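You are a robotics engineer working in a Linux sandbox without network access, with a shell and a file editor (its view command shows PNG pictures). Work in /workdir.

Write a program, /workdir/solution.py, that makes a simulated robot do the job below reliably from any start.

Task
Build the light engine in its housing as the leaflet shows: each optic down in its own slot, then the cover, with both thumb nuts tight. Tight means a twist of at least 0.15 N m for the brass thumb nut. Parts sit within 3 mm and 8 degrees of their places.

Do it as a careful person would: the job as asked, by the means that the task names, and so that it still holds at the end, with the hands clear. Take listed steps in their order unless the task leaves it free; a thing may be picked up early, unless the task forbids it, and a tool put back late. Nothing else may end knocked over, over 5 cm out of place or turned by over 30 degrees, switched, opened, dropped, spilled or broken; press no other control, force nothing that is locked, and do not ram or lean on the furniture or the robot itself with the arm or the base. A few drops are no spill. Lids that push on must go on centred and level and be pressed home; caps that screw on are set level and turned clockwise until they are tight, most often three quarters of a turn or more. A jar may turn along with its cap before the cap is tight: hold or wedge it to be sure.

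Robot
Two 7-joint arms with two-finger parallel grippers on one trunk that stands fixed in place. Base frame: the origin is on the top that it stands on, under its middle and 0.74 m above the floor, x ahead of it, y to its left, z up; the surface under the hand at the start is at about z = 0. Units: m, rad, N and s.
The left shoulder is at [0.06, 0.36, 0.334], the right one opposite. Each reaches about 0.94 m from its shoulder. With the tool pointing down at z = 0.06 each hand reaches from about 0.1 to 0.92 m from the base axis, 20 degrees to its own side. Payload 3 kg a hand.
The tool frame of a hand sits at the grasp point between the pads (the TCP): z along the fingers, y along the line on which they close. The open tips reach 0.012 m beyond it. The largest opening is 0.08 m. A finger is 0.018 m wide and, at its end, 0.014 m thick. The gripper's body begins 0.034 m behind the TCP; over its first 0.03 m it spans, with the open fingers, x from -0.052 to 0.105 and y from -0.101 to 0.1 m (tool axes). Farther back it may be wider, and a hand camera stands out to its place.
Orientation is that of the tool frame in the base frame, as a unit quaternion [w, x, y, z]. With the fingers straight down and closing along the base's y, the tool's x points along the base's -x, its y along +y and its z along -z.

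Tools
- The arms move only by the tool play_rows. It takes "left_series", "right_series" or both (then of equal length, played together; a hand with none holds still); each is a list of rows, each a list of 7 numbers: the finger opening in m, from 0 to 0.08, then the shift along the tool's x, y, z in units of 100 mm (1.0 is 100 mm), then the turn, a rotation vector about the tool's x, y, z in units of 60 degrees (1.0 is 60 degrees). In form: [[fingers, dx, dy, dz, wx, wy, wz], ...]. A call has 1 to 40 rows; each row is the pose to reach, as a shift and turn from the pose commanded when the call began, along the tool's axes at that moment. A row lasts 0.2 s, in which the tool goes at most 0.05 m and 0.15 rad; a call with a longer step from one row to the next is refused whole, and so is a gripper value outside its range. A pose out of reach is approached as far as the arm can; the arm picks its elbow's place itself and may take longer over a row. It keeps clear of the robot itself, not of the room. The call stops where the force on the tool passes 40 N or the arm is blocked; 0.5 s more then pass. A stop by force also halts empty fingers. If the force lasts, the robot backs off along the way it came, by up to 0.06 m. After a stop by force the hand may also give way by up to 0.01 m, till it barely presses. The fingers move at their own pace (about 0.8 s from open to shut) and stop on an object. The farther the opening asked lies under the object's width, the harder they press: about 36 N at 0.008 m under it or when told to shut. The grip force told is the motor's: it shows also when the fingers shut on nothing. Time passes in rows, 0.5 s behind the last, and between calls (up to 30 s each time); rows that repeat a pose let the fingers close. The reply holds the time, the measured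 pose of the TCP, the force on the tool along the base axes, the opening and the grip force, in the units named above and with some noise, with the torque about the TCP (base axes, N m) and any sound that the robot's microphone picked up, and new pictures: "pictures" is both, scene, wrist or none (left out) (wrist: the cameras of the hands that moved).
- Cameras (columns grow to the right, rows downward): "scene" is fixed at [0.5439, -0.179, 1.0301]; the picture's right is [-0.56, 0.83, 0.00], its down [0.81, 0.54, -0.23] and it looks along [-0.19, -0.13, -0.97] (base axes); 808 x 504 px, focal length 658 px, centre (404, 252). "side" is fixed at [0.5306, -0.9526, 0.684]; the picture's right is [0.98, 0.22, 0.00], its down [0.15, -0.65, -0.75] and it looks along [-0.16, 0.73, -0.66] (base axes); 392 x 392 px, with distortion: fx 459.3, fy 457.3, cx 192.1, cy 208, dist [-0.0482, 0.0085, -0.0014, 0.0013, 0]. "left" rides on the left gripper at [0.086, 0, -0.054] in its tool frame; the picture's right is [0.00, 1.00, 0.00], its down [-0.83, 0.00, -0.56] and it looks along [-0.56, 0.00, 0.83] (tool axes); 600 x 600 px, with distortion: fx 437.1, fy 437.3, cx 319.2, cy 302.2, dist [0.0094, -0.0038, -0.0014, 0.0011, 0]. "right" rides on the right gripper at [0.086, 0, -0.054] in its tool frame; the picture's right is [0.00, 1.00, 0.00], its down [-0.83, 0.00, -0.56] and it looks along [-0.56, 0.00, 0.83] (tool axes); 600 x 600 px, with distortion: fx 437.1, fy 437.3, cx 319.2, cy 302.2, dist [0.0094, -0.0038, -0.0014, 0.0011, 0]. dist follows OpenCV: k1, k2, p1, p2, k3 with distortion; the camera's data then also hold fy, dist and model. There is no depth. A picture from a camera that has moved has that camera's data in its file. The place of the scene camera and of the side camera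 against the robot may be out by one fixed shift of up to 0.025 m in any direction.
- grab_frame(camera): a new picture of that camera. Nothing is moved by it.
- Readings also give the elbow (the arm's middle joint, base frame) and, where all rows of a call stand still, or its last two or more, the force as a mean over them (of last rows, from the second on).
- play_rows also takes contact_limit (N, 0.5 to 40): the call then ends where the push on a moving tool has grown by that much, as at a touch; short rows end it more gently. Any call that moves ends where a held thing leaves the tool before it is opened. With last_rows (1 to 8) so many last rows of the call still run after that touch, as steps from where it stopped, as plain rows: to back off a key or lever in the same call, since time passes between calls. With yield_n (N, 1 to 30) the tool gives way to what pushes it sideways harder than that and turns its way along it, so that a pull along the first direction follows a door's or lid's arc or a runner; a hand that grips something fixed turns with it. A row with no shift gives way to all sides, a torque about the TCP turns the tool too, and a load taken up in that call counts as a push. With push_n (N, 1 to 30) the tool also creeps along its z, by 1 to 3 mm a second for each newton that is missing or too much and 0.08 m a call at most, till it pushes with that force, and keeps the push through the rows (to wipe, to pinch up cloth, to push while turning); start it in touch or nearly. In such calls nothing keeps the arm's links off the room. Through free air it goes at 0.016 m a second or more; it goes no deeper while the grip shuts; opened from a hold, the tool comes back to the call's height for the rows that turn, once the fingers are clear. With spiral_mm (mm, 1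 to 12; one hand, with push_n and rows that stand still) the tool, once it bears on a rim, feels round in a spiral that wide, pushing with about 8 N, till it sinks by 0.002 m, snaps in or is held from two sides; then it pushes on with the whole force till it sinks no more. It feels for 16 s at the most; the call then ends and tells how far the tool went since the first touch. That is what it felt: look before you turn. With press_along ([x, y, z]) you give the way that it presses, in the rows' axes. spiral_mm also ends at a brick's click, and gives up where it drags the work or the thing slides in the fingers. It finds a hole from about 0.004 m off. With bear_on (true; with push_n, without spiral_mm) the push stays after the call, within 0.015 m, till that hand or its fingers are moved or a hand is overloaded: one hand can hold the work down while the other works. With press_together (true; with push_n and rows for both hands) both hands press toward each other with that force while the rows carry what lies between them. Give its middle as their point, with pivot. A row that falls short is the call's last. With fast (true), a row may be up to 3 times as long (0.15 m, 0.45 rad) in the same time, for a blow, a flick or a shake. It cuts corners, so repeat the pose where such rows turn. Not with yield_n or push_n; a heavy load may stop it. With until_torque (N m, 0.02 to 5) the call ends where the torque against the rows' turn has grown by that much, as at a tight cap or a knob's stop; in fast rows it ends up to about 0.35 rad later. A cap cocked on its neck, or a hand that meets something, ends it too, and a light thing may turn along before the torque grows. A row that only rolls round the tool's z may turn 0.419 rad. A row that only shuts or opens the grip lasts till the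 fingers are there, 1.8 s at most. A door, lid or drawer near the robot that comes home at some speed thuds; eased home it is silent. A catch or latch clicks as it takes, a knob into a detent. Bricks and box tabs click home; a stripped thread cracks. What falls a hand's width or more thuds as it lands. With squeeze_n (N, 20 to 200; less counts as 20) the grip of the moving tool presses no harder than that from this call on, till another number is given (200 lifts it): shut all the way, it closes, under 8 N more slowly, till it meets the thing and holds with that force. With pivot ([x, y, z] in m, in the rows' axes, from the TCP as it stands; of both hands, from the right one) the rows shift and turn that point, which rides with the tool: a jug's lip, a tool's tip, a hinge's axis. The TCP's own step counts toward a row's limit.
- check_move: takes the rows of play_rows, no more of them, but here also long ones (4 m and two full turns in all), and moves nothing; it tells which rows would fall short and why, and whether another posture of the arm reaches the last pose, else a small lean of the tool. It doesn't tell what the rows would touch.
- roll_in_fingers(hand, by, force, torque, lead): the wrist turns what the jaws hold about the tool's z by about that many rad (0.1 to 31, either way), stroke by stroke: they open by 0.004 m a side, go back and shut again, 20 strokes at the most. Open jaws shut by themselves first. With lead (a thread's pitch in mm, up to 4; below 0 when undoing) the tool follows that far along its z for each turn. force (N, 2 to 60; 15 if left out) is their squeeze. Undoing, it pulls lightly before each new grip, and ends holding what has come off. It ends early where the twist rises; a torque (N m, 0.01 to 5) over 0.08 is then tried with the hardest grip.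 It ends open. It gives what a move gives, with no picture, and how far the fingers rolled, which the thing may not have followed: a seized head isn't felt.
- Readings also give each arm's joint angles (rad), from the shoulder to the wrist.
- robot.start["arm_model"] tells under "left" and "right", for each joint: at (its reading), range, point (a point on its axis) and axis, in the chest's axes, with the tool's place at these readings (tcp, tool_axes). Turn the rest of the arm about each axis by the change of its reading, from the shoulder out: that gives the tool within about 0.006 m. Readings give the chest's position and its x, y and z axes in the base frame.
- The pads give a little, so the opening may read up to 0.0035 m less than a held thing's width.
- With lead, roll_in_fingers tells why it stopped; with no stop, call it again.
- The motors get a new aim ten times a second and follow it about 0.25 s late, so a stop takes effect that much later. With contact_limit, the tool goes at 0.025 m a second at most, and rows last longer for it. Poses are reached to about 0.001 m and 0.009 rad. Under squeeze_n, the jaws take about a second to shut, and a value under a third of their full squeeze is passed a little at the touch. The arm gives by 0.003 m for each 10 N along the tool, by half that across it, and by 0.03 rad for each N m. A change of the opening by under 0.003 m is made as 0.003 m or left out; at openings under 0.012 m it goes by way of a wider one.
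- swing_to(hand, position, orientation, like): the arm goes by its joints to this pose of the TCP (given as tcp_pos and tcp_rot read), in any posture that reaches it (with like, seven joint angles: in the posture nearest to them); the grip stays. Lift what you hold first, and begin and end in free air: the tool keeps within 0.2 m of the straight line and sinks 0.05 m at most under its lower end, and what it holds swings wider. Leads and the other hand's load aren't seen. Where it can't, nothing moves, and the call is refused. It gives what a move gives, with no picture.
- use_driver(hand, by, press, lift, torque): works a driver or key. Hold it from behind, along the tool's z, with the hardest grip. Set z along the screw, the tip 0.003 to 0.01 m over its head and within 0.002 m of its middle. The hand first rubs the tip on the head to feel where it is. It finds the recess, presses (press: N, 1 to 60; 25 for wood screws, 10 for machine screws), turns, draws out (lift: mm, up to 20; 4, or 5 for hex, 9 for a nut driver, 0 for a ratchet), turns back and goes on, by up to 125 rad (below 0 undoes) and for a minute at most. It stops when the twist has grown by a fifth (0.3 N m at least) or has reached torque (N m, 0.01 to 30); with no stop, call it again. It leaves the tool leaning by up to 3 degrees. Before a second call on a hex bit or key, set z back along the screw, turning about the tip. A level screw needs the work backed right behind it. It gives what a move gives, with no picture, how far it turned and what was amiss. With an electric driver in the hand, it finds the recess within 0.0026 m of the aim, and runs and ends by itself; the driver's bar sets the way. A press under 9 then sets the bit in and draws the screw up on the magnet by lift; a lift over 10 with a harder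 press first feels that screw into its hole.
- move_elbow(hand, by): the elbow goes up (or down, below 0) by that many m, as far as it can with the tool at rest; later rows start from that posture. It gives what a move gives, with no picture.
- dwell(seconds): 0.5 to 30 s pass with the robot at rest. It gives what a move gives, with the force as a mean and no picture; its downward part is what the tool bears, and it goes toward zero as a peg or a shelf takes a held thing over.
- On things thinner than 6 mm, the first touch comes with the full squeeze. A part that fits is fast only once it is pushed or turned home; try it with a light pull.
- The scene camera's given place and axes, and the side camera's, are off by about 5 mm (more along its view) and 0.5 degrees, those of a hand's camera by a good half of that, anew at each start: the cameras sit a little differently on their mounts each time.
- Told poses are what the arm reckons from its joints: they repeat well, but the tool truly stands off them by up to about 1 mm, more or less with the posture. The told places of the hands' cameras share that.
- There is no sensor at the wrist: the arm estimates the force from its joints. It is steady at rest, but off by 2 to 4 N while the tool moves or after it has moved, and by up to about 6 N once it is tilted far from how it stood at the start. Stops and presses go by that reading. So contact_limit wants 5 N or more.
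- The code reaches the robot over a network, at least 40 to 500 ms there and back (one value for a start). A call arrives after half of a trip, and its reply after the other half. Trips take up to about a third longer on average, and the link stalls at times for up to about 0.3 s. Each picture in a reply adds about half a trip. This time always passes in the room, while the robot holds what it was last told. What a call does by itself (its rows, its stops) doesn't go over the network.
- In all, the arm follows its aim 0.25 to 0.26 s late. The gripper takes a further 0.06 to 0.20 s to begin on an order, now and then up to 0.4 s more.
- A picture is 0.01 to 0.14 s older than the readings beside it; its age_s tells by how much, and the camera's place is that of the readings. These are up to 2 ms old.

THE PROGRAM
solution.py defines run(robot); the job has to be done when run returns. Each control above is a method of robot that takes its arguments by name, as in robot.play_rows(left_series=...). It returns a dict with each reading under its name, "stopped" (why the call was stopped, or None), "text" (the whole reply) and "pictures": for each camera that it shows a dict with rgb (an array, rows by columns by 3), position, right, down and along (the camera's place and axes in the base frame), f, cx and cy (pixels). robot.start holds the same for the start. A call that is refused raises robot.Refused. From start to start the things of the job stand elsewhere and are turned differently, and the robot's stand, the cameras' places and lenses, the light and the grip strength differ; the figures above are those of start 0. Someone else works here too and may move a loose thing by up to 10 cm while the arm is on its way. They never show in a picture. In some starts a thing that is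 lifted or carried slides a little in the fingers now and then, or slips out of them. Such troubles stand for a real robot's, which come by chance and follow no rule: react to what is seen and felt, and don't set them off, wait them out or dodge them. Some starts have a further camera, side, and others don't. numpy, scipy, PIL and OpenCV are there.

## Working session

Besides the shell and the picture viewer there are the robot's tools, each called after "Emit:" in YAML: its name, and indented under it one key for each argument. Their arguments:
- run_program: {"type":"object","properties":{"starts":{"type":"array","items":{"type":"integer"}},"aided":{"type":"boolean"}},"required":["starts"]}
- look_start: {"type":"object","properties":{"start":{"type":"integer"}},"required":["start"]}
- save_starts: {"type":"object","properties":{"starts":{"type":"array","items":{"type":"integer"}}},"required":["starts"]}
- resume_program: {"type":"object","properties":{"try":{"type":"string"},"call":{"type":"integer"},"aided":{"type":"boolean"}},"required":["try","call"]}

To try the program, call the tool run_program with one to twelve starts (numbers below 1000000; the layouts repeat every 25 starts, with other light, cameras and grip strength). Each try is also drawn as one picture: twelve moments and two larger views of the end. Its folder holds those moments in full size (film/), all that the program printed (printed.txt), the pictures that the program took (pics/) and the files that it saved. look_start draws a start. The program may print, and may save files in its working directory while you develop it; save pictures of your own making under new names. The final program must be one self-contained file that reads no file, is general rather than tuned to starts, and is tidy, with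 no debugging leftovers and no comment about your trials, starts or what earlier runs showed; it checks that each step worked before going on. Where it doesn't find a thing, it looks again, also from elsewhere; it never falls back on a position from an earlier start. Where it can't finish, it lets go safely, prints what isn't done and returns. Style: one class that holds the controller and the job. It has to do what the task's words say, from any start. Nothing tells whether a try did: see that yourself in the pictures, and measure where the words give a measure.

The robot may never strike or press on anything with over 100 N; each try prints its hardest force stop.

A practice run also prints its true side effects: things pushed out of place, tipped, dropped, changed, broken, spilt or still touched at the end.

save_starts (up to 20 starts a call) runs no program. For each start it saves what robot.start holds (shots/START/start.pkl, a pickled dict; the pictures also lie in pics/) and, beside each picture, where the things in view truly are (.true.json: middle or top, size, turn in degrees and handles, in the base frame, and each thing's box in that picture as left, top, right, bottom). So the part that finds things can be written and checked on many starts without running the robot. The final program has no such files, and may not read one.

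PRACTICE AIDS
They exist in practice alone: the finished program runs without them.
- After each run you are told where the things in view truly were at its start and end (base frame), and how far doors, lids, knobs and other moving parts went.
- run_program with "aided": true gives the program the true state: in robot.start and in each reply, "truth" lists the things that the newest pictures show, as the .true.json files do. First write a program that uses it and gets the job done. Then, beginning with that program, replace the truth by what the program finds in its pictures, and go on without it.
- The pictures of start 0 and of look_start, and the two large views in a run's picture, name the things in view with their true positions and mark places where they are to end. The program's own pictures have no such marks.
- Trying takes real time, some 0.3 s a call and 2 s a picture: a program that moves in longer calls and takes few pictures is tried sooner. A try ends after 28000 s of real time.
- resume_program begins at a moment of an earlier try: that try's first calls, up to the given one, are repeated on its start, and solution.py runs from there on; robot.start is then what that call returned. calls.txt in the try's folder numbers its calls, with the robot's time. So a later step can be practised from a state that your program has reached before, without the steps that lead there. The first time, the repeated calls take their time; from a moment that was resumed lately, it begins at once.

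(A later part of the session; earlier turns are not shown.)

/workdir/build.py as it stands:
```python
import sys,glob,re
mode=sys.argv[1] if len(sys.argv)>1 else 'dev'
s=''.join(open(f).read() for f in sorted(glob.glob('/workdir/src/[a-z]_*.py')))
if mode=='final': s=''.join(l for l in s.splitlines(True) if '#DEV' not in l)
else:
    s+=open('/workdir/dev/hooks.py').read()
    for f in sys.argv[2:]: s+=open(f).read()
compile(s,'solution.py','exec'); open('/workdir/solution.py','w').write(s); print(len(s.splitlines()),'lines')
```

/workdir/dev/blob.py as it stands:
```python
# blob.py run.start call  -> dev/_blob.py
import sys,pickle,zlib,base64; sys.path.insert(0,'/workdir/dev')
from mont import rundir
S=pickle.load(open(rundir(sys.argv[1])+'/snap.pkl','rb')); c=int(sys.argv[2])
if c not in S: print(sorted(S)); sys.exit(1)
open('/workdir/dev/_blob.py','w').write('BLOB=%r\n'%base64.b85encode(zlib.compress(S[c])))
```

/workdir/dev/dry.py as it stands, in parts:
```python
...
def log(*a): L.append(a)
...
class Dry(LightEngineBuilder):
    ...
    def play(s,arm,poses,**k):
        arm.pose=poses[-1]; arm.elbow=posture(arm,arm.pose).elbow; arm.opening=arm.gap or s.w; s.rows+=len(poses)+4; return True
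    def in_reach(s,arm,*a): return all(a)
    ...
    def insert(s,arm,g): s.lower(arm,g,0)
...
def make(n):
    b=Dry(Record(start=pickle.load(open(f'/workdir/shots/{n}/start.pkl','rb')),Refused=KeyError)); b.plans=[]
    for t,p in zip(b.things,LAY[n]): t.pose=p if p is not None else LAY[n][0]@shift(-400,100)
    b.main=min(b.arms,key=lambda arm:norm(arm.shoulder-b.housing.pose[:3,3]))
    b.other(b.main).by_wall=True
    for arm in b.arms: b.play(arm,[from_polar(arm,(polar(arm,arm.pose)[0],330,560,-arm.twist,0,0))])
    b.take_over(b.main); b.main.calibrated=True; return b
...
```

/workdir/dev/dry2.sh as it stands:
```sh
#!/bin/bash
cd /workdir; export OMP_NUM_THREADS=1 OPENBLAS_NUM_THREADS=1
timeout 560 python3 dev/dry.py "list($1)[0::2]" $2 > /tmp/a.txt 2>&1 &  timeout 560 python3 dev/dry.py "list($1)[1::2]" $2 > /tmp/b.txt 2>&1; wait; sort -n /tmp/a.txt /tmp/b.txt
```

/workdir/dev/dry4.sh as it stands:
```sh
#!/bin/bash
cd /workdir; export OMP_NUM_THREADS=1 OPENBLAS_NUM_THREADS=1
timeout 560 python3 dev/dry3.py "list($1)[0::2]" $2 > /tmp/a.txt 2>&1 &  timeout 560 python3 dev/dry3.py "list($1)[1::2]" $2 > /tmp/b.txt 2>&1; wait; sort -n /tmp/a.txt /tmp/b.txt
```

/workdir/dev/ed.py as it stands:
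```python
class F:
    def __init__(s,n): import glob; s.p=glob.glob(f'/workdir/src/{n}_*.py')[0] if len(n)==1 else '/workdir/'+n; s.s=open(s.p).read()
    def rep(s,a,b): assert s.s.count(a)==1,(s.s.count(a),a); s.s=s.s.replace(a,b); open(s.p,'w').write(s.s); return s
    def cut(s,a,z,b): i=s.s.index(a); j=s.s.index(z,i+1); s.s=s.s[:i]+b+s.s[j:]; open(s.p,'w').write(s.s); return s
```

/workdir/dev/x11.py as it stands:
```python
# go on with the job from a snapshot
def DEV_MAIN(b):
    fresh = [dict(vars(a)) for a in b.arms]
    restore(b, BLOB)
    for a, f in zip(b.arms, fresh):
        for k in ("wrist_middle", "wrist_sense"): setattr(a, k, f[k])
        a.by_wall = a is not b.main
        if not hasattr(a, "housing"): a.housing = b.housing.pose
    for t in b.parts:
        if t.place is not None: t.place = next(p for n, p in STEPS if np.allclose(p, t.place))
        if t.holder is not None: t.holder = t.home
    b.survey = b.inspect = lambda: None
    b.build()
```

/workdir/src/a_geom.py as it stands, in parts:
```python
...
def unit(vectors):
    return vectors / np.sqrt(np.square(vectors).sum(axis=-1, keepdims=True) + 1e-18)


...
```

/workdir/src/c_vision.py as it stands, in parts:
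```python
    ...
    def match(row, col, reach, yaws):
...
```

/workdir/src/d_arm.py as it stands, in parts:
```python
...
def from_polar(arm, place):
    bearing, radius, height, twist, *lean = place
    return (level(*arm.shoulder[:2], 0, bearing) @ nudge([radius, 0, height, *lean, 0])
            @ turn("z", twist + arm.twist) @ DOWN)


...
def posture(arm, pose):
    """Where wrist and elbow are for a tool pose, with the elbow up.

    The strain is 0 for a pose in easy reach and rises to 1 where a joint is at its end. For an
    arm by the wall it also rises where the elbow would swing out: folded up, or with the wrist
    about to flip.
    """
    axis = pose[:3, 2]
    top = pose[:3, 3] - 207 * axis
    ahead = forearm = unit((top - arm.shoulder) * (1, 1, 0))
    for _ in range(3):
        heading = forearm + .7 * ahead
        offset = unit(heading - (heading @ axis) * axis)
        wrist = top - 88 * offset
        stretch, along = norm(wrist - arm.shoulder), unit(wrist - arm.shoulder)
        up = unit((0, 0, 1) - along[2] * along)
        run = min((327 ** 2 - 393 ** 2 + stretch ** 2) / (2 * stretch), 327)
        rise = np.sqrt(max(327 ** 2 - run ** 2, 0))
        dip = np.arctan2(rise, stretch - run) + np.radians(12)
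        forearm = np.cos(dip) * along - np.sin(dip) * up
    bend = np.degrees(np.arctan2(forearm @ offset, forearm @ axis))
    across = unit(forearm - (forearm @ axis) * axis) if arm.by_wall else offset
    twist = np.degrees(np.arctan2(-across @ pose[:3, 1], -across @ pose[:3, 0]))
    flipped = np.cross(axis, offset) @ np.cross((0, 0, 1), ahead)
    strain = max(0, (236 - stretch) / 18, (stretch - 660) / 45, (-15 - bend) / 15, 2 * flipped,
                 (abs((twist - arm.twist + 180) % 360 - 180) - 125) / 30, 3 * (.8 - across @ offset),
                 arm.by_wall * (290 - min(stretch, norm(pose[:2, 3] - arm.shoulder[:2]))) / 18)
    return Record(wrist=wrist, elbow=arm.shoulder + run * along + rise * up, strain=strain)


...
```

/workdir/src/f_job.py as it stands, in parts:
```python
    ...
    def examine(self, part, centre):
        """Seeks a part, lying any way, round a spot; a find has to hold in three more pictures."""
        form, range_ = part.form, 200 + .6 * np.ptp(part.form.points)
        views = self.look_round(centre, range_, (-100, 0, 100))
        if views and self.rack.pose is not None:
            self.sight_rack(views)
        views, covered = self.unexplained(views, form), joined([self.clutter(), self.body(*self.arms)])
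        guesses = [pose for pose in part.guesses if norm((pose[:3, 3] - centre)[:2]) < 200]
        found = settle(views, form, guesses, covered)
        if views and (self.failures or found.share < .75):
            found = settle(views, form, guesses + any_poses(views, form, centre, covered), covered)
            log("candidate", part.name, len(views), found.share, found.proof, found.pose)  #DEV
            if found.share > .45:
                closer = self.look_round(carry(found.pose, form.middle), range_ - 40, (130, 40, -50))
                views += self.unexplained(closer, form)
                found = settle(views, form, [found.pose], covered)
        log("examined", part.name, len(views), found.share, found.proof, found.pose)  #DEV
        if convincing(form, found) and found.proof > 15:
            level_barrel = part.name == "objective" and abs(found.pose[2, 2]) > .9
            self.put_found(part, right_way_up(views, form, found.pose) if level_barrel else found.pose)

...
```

```bash
cd /workdir && cat dev/lg.sh; W=230 dev/lg.sh 44.71 "option|outside|elbow|raised|unwind|unwound|lowered" | head -40; cat dev/elb.py
```

```text
#!/bin/bash
# lg.sh run.start regex [from] [to]
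d=$(python3 -c "import sys; sys.path.insert(0,'/workdir/dev'); from mont import rundir; print(rundir('$1'))")
grep -E "^[0-9]+ ($2)" $d/log.txt | grep -v "can.: .row 1.}" | awk -v a=${3:-0} -v b=${4:-99999} '$1>=a && $1<=b' | sed -E 's/-?\b0\.00\b/0/g' | cut -c1-${W:-170}
21 option right nut 36.57 [0 0 22.25 | -180.00 -28.00 -135.00] 23.00 [33, 225, 22, -45, 0, 28] [28, 471, 22, -28, -8, 27]
31 lowered -0.40 [-0.25 0.38 0.32 | 0.05 0.16 0.07] [-0.20 -2.50 3.60] [-0.119, 0.724, 0.649, 2.07]
42 unwind [-0.754, 0.314, 1.169, 2.506, -0.84, 0.482, -2.021] [44.78 -87.97 -15.19]
42 elbow right [-0.754, 0.314, 1.169, 2.506, -0.84, 0.482, -2.021] 99.87 [-39.69 -191.00 625.41]
43 raised [0.082, 0.113, 0.377, 2.553, -0.36, 0.342, -2.358] 18.36 29.20
46 unwound [-0.009, -0.419, 0.01, 2.375, 0.0, 1.192, 0.0]
48 option right converter 70.38 [-18.41 10.76 19.59 | 88.82 -86.58 32.12] 18.00 [38, 328, 43, 52, 0, 0] [43, 441, 31, 47, 0, 0]
76 option right converter 67.04 [-18.22 10.89 19.16 | 169.08 89.43 108.85] 17.00 [38, 328, 43, -128, 0, 0] [42, 442, 31, -102, 0, 0]
105 option right converter 78.16 [-18.25 10.83 19.19 | 113.35 -89.34 6.66] 17.00 [37, 328, 43, 53, 0, 0] [43, 440, 31, 47, 0, 0]
134 option right converter 85.13 [-18.19 10.95 19.24 | 168.71 89.16 108.32] 17.00 [38, 328, 42, -128, 0, 0] [42, 442, 31, -102, 0, 0]
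163 option right lens array 36.78 [0 0 39.75 | 180.00 -15.01 -90.00] 36.00 [42, 339, 52, 48, -15, -1] [43, 451, 40, 62, -14, -4]
173 lowered -0.36 [0.10 0.03 0.40 | -0.29 0.04 -0.09] [-2.20 -1.70 -0.30] [0.541, 0.382, 0.171, 2.473]
195 option right lens array 25.61 [0 0 39.00 | 180.00 0 90.00] 36.00 [43, 451, 39, -118, 0, 0] [6, 544, 39, -111, 0, 0]
205 lowered 0 [0.21 0.65 0 | 0.26 0.07 0.26] [-1.70 -1.20 0.90] [0.316, 0.536, -0.19, 2.204]
227 option right condenser 32.97 [0.02 0 39.00 | -180.00 -0.05 -180.00] 8.00 [34, 346, 51, -33, 0, 0] [43, 451, 39, -28, 0, 0]
237 lowered -0.27 [-0.85 -0.50 0.26 | -0.26 -0.22 0] [-2.20 -0.60 0.50] [0.661, 0.374, 0.073, 2.524]
259 option right converter 65.36 [-12.42 11.61 19.00 | 90.00 0 14.83] 38.00 [38, 334, 40, 142, -2, 15] [19, 492, 16, 116, -5, -14]
269 lowered -0.17 [-0.07 -0.19 0.16 | -0.20 0 -0.26] [-0.90 -1.90 1.80] [0.569, 0.534, -0.262, 2.487]
292 option right converter 77.78 [0 -15.00 29.00 | -180.00 -62.00 90.00] 36.00 [18, 501, 19, 28, 27, -8] [-28, 350, 29, 73, -55, -29]
302 elbow right [1.515, 1.351, -0.824, 2.765, 0.834, 0.223, -1.641] 426.68 [-333.71 9.54 348.28]
303 raised [0.976, 0.698, -0.939, 2.698, -1.314, 0.539, -0.127] 179.80 34.80
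303 lowered 10.80 [9.64 -0.98 -4.88 | 0.08 0.02 0.33] [-1.10 -3.80 1.00] [0.976, 0.698, -0.939, 2.698]
305 lowered 0.30 [0.24 -0.38 -0.19 | -0.03 -0.09 0.36] [-4.10 -4.90 1.50] [0.955, 0.738, -0.908, 2.681]
326 unwind [0.89, -0.859, -1.567, 2.669, -1.054, 1.075, 0.745] [-138.25 -208.00 -114.18]
326 elbow right [0.89, -0.859, -1.567, 2.669, -1.054, 1.075, 0.745] 274.62 [-58.99 -499.67 541.78]
327 raised [0.351, -0.112, -0.908, 2.756, -0.159, 0.632, 0.113] 30.03 41.40
330 unwound [0.002, -0.422, -0.002, 2.381, -0.003, 1.185, 0.0]
332 option right converter 32.05 [0 0 29.00 | 180.00 0 90.00] 36 [-30, 358, 29, 75, 0, 0] [38, 341, 41, 52, 0, 0]
343 lowered 0.23 [-0.24 -0.45 -0.23 | 0.04 0.06 -0.17] [0.10 -2.40 2.30] [0.684, 0.211, -0.019, 2.868]
351 option right objective 56.58 [30.00 28.00 40.50 | 180.00 -43.00 180.00] 5.00 [62, 159, 40, -38, -5, 43] [21, 471, 40, 54, -43, -6]
361 lowered -0.30 [-0.18 -0.49 0.24 | 0.05 0.03 0.04] [-2.50 -3.30 2.10] [0.663, 0.475, -0.105, 2.325]
377 option left objective 49.24 [0 -15.00 22.00 | 180.00 0 90.00] 33.50 [-48, 739, 22, 123, 0, 0] [-69, 740, 34, -20, 0, 0]
412 elbow left [1.644, 0.468, -0.492, 2.145, 0.38, 0.607, 0.878] 65.48 [-508.79 109.60 583.16]
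413 raised [1.447, 0.431, -0.298, 2.15, 0.223, 0.585, 0.983] 38.52 79.90
421 option left objective 8.56 [0 -15.00 22.00 | 180.00 0 90.00] 33.50 [-48, 739, 22, 123, 0, 0] [-69, 740, 34, -20, 0, 0]
438 lowered 2.77 [0.46 -0.38 -2.76 | -0.04 0.36 -0.16] [0.30 3.80 7.70] [1.124, 1.002, 0.119, 1.297]
440 lowered 1.67 [0.03 0.32 -1.67 | -0.04 0.37 0.05] [0.50 3.10 8.70] [1.122, 1.005, 0.122, 1.293]
453 elbow left [0.923, -0.691, -0.244, 2.094, -0.154, 1.719, 0.185] 73.48 [-808.12 280.11 629.05]
454 raised [0.658, -0.663, -0.086, 2.098, -0.049, 1.705, 0.058] 24.98 40.00
456 option right lens array 25.93 [0 0 29.00 | -180.00 0 -90.00] 36 [6, 545, 29, 69, 0, 0] [42, 339, 41, 48, 0, 0]
import glob,re,sys,numpy as np
A=[]
for d in sorted(sum((glob.glob('/workdir/runs/%03d_start*'%int(r)) for r in sys.argv[2:]),[])):
    L=open(d+'/log.txt').read().splitlines()
    for i,l in enumerate(L):
        m=re.match(r'(\d+) elbow (\w+) (\[.*?\]) (\S+) \[(\S+) (\S+) (\S+)\]',l)
        if m:
            r=next(re.match(r'\d+ raised (\[.*?\]) (\S+)',x) for x in L[i:] if ' raised ' in x)
            A.append((float(m[6]),d[-11:].replace('_start','.')+':'+m[1],np.round(eval(m[3]),1).tolist(),round(float(m[4])),np.round(eval(r[1]),1).tolist()[:3],round(float(r[2]))))
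print(len(A),np.histogram([a[0] for a in A],[-999,0,200,250,300,330,360,390,999])[0])
seen={}
for a in sorted(A,reverse=True):
    k=a[1].split(':'); k=(k[0],int(k[1])//30)
    if k not in seen and len(seen)<int(sys.argv[1]): seen[k]=1; print(*a)
```

```bash
cd /workdir && cat > /tmp/t1.py <<'EOF'
import sys,re; sys.path.insert(0,'/workdir/dev')
from dry import *
b=make(0); arms={a.side:a for a in b.arms}
for a in b.arms: a.by_wall=False
out=[]
for d in sorted(glob.glob('/workdir/runs/0[2-4]*_start*')):
    if not os.path.exists(d+'/log.txt'): continue
    Ls=open(d+'/log.txt').read().splitlines()
    for i,l in enumerate(Ls):
        m=re.match(r'(\d+) option (\w+) (.*?) [\d.]+ \[.*\] [\d.]+ (\[.*?\]) (\[.*?\])$',l)
        if not m: continue
        nxt=[]
        for x in Ls[i+1:]:
            if ' option ' in x or ' examined ' in x or ' seat ' in x: break
            nxt.append(x)
        bad=[x for x in nxt if 'outside' in x or ' elbow ' in x]
        low=[re.findall(r'\[[^\[]*\]$',x)[0] for x in nxt if ' lowered ' in x][:1]
        for k in (4,5):
            pl=np.array(eval(m[k]),float)
            if norm(pl[4:])>35:
                arm=arms[m[2]]; p=from_polar(arm,pl); ps_=posture(arm,p); w=ps_.wrist-arm.shoulder
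                ahead=unit(w*(1,1,0))
                out.append((round(norm(w[:2])),round(norm(w)),round(float(p[:3,2]@ahead),2),d[-11:].replace('_start','.')+':'+m[1],'take' if k==4 else 'put',pl.astype(int).tolist(),round(ps_.strain,2),'BAD' if bad else '',low[0] if low and k==5 else ''))
for o in sorted(out)[:45]: print(*o)
print(len(out))
EOF
python3 /tmp/t1.py
```

```text
219 240 -0.7 /020.5:59 take [37, 139, 26, -60, 12, 43] 0  
219 240 -0.7 /020.5:60 take [37, 139, 26, -60, 12, 43] 0  
219 245 -0.7 /020.2:438 take [53, 137, 16, -55, 8, 44] 0  
220 242 -0.7 /022.5:59 take [37, 139, 26, -64, 14, 43] 0  
220 242 -0.7 /022.5:60 take [37, 139, 26, -64, 14, 43] 0  
223 252 -0.59 037.34:786 put [76, 187, 26, -121, 52, 13] 0  [0.159, 0.386, 0.579, 2.892]
227 247 -0.65 035.15:580 take [54, 169, 39, 13, -43, 26] 0  
229 256 -0.77 043.64:681 take [86, 127, 20, -46, 1, 50] 0  
230 257 -0.77 042.39:35 take [86, 128, 20, -43, -2, 50] 0  
231 250 -0.76 043.55:62 take [38, 132, 38, -61, 14, 48] 0  
233 245 -0.69 035.21:365 take [62, 155, 45, -38, -6, 43] 0  
233 246 -0.68 035.24:62 take [55, 156, 45, -50, 3, 43] 0  
234 249 -0.68 035.14:116 take [-43, 158, 38, -30, -11, 42] 0  
235 256 -0.45 /035.5:61 put [84, 232, 38, -129, 50, 6] 0  [0.199, 0.358, 0.756, 2.873]
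236 250 -0.68 044.71:351 take [62, 159, 40, -38, -5, 43] 0  
238 257 -0.76 /035.5:61 take [37, 139, 38, -63, 15, 48] 0  
240 251 -0.67 037.43:363 take [0, 166, 49, -55, 7, 42] 0  
241 252 -0.68 043.68:385 take [1, 167, 49, -56, 8, 42] 0  
247 261 -0.67 039.25:60 take [-25, 173, 38, -36, -7, 42] 0  
248 270 -0.33 035.17:500 put [68, 265, 24, -128, 43, 5] 0  [0.78, 0.295, 0.12, 2.787]
249 263 -0.68 043.50:60 take [-26, 174, 38, -32, -10, 42] 0  
254 275 -0.67 037.34:853 put [80, 180, 17, -35, -8, 42] 0  [1.384, 0.298, 0.047, 2.834]
258 271 -0.67 035.14:93 take [-19, 184, 38, -54, 7, 42] 0  
258 272 -0.68 039.39:67 take [-19, 181, 38, -50, 4, 43] 0  
258 296 0.05 044.71:292 put [-28, 350, 29, 73, -55, -29] 0 BAD [0.976, 0.698, -0.939, 2.698]
261 274 -0.68 037.14:93 take [-18, 184, 38, -49, 3, 43] 0  
262 275 -0.68 043.64:64 take [-18, 185, 38, -50, 4, 43] 0  
266 279 -0.68 039.41:403 take [45, 189, 40, -49, 3, 43] 0  
271 293 -0.16 038.42:9 take [86, 320, 24, -141, 43, -4] 0  
271 293 -0.14 035.17:500 take [87, 323, 24, -141, 43, -5] 0  
299 327 0.68 043.71:285 take [-11, 445, 29, 106, -24, -44] 0.11  
305 323 0.23 035.15:374 put [-30, 415, 39, 15, 35, -20] 0  [-1.44, 0.48, 0.766, 2.557]
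313 339 0.55 035.14:636 put [28, 464, 41, 107, -17, -33] 0  [1.326, 0.703, -0.606, 2.677]
322 341 -0.64 /020.2:438 put [69, 262, 16, -84, 28, 35] 0  
328 342 -0.65 038.42:9 put [69, 261, 24, -69, 17, 39] 0  [1.098, 0.36, -0.005, 2.618]
338 350 -0.29 043.55:93 take [23, 366, 47, 53, 43, 6] 0  
347 355 -0.61 037.43:363 put [70, 295, 49, -85, 28, 33] 0  [0.168, 0.459, 0.785, 2.585]
347 371 0.39 /020.5:60 put [10, 478, 26, -175, 35, -29] 0  
347 371 0.39 /022.5:60 put [10, 478, 26, -175, 35, -29] 0  
353 377 0.24 043.55:93 put [12, 469, 27, 74, -43, -25] 0  [-0.113, 0.546, 0.504, 2.41]
372 389 -0.2 037.38:1005 take [49, 425, 60, 53, -59, -8] 0  
376 393 -0.75 039.32:980 put [-58, 277, 16, 43, 1, 49] 0 BAD 
382 410 0.53 037.34:853 take [8, 530, 17, 98, -26, -34] 0  
387 409 -0.04 043.55:146 put [17, 470, 48, -152, 59, -18] 0  [-1.044, 0.923, 0.969, 2.393]
392 404 -0.14 035.21:365 put [28, 451, 45, 47, -43, -2] 0  [0.391, 0.463, 0.29, 2.344]
94
```

```bash
cd /workdir && cat > /tmp/e2.py <<'EOF'
import sys; sys.path.insert(0,'/workdir/dev')
from ed import F
F('d').rep('''    strain = max(0, (236 - stretch) / 18,''','''    folded = 236 + 550 * max(0, .63 + axis[2])
    strain = max(0, (folded - stretch) / 18,''')
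F('dev/dry.py').rep("arm.opening=arm.gap or s.w;","arm.opening=max(arm.gap,getattr(s,'w',0)) if len(poses)==1 or not arm.gap else arm.gap;")
EOF
python3 /tmp/e2.py; dev/dry2.sh "range(25)" 0,4,15,16,17,18 | cut -c1-150
```

```text
0 28s prism>:31 objec>:15 nut>:41
1 3s prism*:35 mirro*:23 objec*:29 nut*:37
2 3s prism:51 objec:56 nut*:14 nut*:39
3 3s objec*:5 cover*:14 nut*:16
4 3s prism*:22 mirro:46 objec*:51 cover*:6 nut*:10 nut*:27
5 3s prism*:25 mirro:50 objec*:28 nut*:30
6 3s nut*:10 nut*:27
7 2s objec*:19 cover*:22 nut*:41
8 11s prism*:27 objec>*:24 objec*:56 nut*:20 nut*:28
9 3s prism*:22 mirro:45 objec*:35 cover*:7 nut*:48
10 9s objec>:25 nut*:10
11 10s objec>:36 objec*:43 nut*:21
12 10s prism*:41 mirro:45 objec>:30 objec*:39 cover*:27 nut*:12 nut*:29
13 22s objec>:30 objec*:28 cover>:29 nut>:51
14 10s prism*:43 mirro:51 objec*:42 nut>:72 nut*:21
15 3s prism*:22 objec*:20 cover*:17 nut*:13 nut*:27
16 18s objec*:5 cover*:6 nut*:11 nut>*:17
17 14s objec*:34 cover*:24 nut>:51
18 17s objec>:65 objec*:11 cover*:7 nut*:10 nut>*:28
19 10s objec>:27 cover*:21
20 24s prism*:23 objec>:15 nut>:17
21 9s mirro:45 objec>:59 objec*:10 cover*:9 nut*:15
22 13s objec*:6 cover*:13 nut*:10 nut>*:31
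23 3s objec*:9 cover*:7 nut*:11
24 4s prism*:22 mirro:46 objec*:22 cover*:16
```

```bash
cd /workdir && dev/dry4.sh "range(41)" | cut -c1-170
```

```text
bash: dev/dry4.sh: Permission denied
```

```bash
cd /workdir && bash dev/dry4.sh "range(41)" | cut -c1-150; python3 dev/blob.py 43.71 432 && python3 build.py dev dev/_blob.py dev/x11.py
```

```text
0 0s prism s0 z17: in:35
<string>:1642: UserWarning: Gimbal lock detected. Setting third angle to zero since it is not possible to uniquely determine all angles.
1 9s green s11 z36: >0(10,4,w18):15 in:14
3 6s pink  s93 z16: >90(28,30,w38):73 >0(50,40,w42):65 in:16
4 8s lens  s17 z26: >0(0,17,w36):11 in:16
5 6s ultra s90 z3: >90(0,0,w38):24 >0(50,40,w36):69 in:14
6 5s conve s90 z18: >0(28,62,w8):36 in:17
7 4s objec s90 z19: >13(16,62,w5):38 in:33
9 0s nut s0 z8: in*:6
10 4s prism s90 z13: >0(28,62,w26):32 in:25
12 3s blue  s90 z3: >0(28,62,w28):48 in:36
13 0s mirro s0 z26: in:20
14 4s relay s90 z17: >90(0,27,w38):27 >0(28,62,w28):46 in:16
15 4s yello s91 z18: >0(28,63,w42):76 in:15
16 7s lens  s71 z17: >71(15,15,w38):54 >0(28,62,w36):48 in:18
17 8s conde s97 z8: >90(10,7,w36):29 >0(28,62,w36):56 in:17
18 4s objec s90 z19: >0(50,40,w5):57 in:24
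20 0s nut s0 z8: in:5
21 1s nut s0 z8: in*:22
22 0s blue  s0 z37:
23 7s mirro s10 z39: >0(0,10,w48):17 in:15
24 15s relay s90 z24: mirro>0(0,0,w42):20 >90(15,27,w38):40 >0(28,62,w28):66 in:14
25 7s yello s89 z22: >90(1,20,w38):61 >0(28,62,w42):79 in:15
26 5s lens  s84 z9: >0(28,56,w36):56 in:16
27 11s conve s90 z32: >90(17,15,w36):43 >0(28,62,w36):64 in:17
28 12s objec s165 z25: >90(28,47,w44):30 >0(60,30,w44):44 in:36
30 43s nut s0 z20: pink >0(0,0,w42):10 >0(0,0,w23):21 in:6
31 16s green s90 z3: lens >0(0,0,w36):13 >90(28,28,w28)*:87 >90(0,0,w28):45 >0(50,40,w18):78 in*:34
32 8s mirro s80 z19: >90(3,10,w42):44 >0(28,62,w42):48 in:37
33 6s mirro s34 z24: >0(0,34,w42):21 in:16
34 4s pink  s100 z6: >90(15,25,w42):39 >0(28,62,w42):47 in:15
35 4s lens  s70 z16: >0(28,42,w36):49 in:14
36 1s ultra s0 z27: in:16
37 0s objec s0 z20: in:36
39 14s nut s171 z7: >103(50,18,w23)*:72 >13(28,49,w23):54 in:5
40 0s nut s0 z8: in:6
2069 lines
```

Emit:
resume_program:
  try: "043_start71"
  call: 432

```text
start 71: the program ran to its end; ended at 2207 s after 409 calls; force stops 0; side effects: none; picture: runs/045_start71/film.png
truly, at the start (base frame, m): ultraviolet filter middle [0.596, -0.426, 0.027], turned -69.0 degrees; lens array middle [0.507, -0.461, 0.027], turned -69.0 degrees; lens array middle [0.561, -0.511, 0.027], turned -69.0 degrees; polarising converter middle [0.65, -0.475, 0.027], turned -69.0 degrees; condenser middle [0.472, -0.546, 0.027], turned -69.0 degrees; yellow colour splitter middle [0.531, -0.522, 0.027], turned -69.0 degrees; pink colour splitter middle [0.537, -0.449, 0.027], turned -69.0 degrees; fold mirror middle [0.448, -0.484, 0.027], turned -69.0 degrees; fold mirror middle [0.621, -0.487, 0.027], turned -69.0 degrees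; fold mirror middle [0.626, -0.414, 0.027], turned -69.0 degrees; relay lens middle [0.567, -0.437, 0.027], turned -69.0 degrees; blue picture panel middle [0.591, -0.499, 0.034], turned -69.0 degrees; green picture panel middle [0.477, -0.473, 0.034], turned -69.0 degrees; red picture panel middle [0.501, -0.534, 0.034], turned -69.0 degrees; cross prism middle [0.535, -0.213, 0.017], turned -78.0 degrees; flanged objective middle [0.15, -0.257, 0.02], turned 70.0 degrees
truly, at the end (base frame, m): 
All optics sit in their slots, the cover is on and both thumb nuts are tight.
```

```bash
cd /workdir; W=200 dev/lg.sh 45.71 "SETBACK|found|STOP s|extra|END|REFUSED|CRASH|option|gripped|STEP|jam|clearing" | head -70; dev/lg.sh 45.71 "closing" | head -30
```

```text
1 STEP converter
19 found converter slant 90 [-121.83 64.77 24.42]   
19 clearing condenser 139.31
21 option right condenser 15.73 [0 0 39.00 | -180.00 0.01 90.00] 36.00 [34, 346, 51, -123, 0, 0] [28, 471, 39, -103, 0, 0]
30 gripped 35.20 [-2.00 -1.90 1.20] [0.17 -0.34 -0.57 | 0.01 -0.11 0.14]
45 found condenser slant 0 [-29.84 179.92 19.08]   
49 clearing lens array 79.23
51 option right lens array 13.14 [0 0 39.00 | 180.00 -0.01 -90.00] 36.00 [42, 339, 51, 48, 0, 0] [39, 453, 39, 36, 0, 0]
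60 gripped 35.20 [-0.90 -1.30 -1.10] [0.90 -0.51 -0.36 | -0.11 0.15 0.18]
75 found lens array slant 0 [-120.40 180.46 19.06]   
77 option right converter 47.02 [-12.77 11.58 19.00 | 90.00 0 15.95] 38.00 [38, 333, 41, 139, -1, 15] [19, 492, 16, 116, -5, -15]
86 gripped 37.00 [-0.30 -2.00 0.80] [0.27 -0.61 0.40 | -0.29 -0.07 0.38]
92 STEP lens array
111 found converter slant 90 [59.50 180.40 4.09]   
113 option right lens array 16.97 [0 0 29.00 | -180.00 0 -90.00] 36 [39, 453, 29, 35, 0, 0] [42, 339, 41, 48, 0, 0]
122 gripped 35.90 [-1.70 -1.20 -0.70] [0.34 -0.47 0.10 | 0.04 -0.16 0.20]
133 STEP condenser
135 option right condenser 18.41 [0 0 29.00 | 180.00 0 90.00] 36 [28, 471, 29, -103, 0, 0] [34, 346, 41, -123, 0, 0]
144 gripped 35.90 [-1.20 -1.00 0.30] [-0.66 0.66 0.10 | -0.44 0.12 -0.17]
155 STEP converter
157 option right converter 68.80 [0 15.00 29.00 | -180.00 -62.00 -90.00] 36.00 [18, 501, 19, 27, 27, -9] [4, 536, 29, -169, 51, -35]
166 gripped 34.80 [-1.30 -1.60 -3.00] [0.08 -0.12 -0.49 | -0.06 -0.23 -0.12]
182 found converter slant 0 [180.55 150.55 19.14]   
184 option right converter 16.38 [0 0 29.00 | 180.00 0 90.00] 36 [6, 545, 29, 9, 0, 0] [38, 341, 41, 52, 0, 0]
193 gripped 35.90 [-0.80 -1.00 1.30] [-0.39 0.06 -0.30 | -0.17 0.30 0]
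204 STEP objective
206 option right objective 57.46 [25.00 28.00 45.25 | 180.00 -43.00 180.00] 5.00 [62, 154, 45, -38, -6, 43] [24, 484, 45, -159, 39, -18]
215 gripped 4.40 [-0.60 -2.20 1.50] [-0.99 -0.16 -0.03 | -0.07 0.07 0.09]
231 found objective slant 0 [-29.82 179.89 20.08]   
233 option right objective 35.00 [0 -15.00 22.00 | -180.00 -15.00 -90.00] 33.50 [29, 457, 22, -74, 7, 13] [6, 262, 34, -6, -9, 12]
242 gripped 32.90 [-0.80 -1.30 -0.90] [-0.34 0.05 -0.30 | 0.02 -0.29 0.12]
255 STEP cover
257 option right cover 8.25 [0 0 19.50 | 180.00 0 0] 10 [65, 415, 20, 106, 0, 0] [28, 354, 70, 62, 0, 0]
266 gripped 9.20 [1.60 -0.30 -1.40] [0.37 -0.26 0.20 | -0.14 0.07 0.07]
277 STEP nut
281 option left nut 56.95 [0 0 16.50 | 180.00 0 30.00] 22 [-73, 625, 16, -44, 0, 0] [-65, 493, 71, -25, 0, 0]
325 option left nut 17.83 [0 0 16.50 | 180.00 0 30.00] 22 [-73, 625, 16, -44, 0, 0] [-65, 493, 71, -25, 0, 0]
340 gripped 21.10 [0.50 0.30 2.00] [-0.54 0.33 -0.20 | -0.06 0.34 -0.36]
367 STEP nut
374 option right nut 18.08 [0 0 16.50 | -180.00 0 -90.00] 22 [76, 476, 16, -48, 0, 0] [8, 422, 71, -8, 0, 0]
383 gripped 22.20 [-0.70 -1.30 0.50] [0.09 -0.35 0.20 | 0 0 -0.04]
409 END sim 2206.80 cpu 214.51 wall 252.74
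27 closing 39.00 38.90 [0.10 -0.20 0]
28 closing 35.90 35.90 [0.10 0 -0.40]
29 closing 32.80 35.50 [0 -0.10 -0.30]
57 closing 39.00 38.90 [0.10 0 0.10]
58 closing 35.90 36.30 [-0.10 -0.80 0.20]
59 closing 32.80 35.50 [0.40 -0.50 0]
83 closing 41.00 41.10 [-0.20 0 0.20]
84 closing 37.90 38.10 [0 -1.50 0]
85 closing 34.80 37.40 [-0.50 -0.70 -0.10]
119 closing 39.00 38.90 [0.10 0.20 0.10]
120 closing 35.90 35.90 [-0.20 0.20 0.30]
121 closing 32.80 35.90 [-0.10 0.20 0.10]
141 closing 39.00 38.90 [-1.20 -0.30 -1.60]
142 closing 35.90 36.30 [-1.00 0.20 -2.40]
143 closing 32.80 35.90 [-0.70 0.20 -2.40]
163 closing 39.00 38.90 [0 -0.20 -0.10]
164 closing 35.90 35.90 [0.10 -0.10 -0.10]
165 closing 32.80 35.20 [0.20 0 0.10]
190 closing 39.00 38.50 [0.10 -0.20 0.10]
191 closing 35.90 35.90 [0.10 -0.20 0.20]
192 closing 32.80 35.90 [0 -0.10 0.10]
212 closing 8.00 8.90 [0.10 0 -0.10]
213 closing 4.90 5.60 [0 0 -0.10]
214 closing 1.80 4.40 [0 0.10 0.20]
239 closing 36.50 35.90 [-0.30 -0.70 -0.70]
240 closing 33.40 33.30 [-0.40 -0.60 -0.70]
241 closing 30.30 33.30 [-1.00 -0.70 0.90]
263 closing 13.00 12.90 [-0.10 0.20 0]
264 closing 9.90 10.00 [-0.20 0.20 0.10]
265 closing 6.80 9.60 [-0.50 -0.10 0.40]
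```

View /workdir/runs/045_start71/film.png

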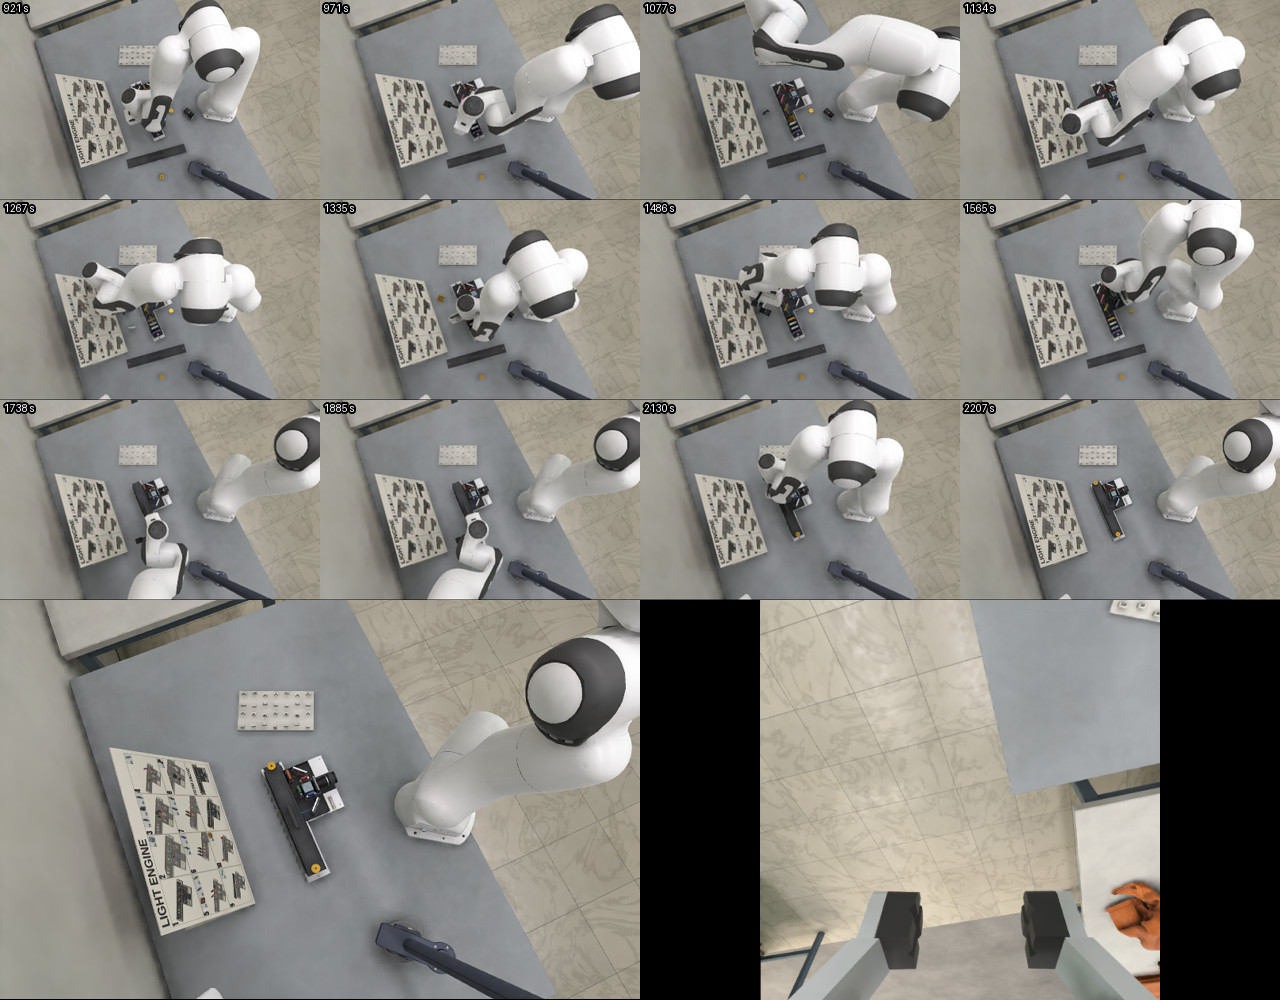

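```bash
cd /workdir && python3 build.py dev && mkdir -p keep/v4 && cp src/*.py keep/v4/
```

```text
2055 lines
```

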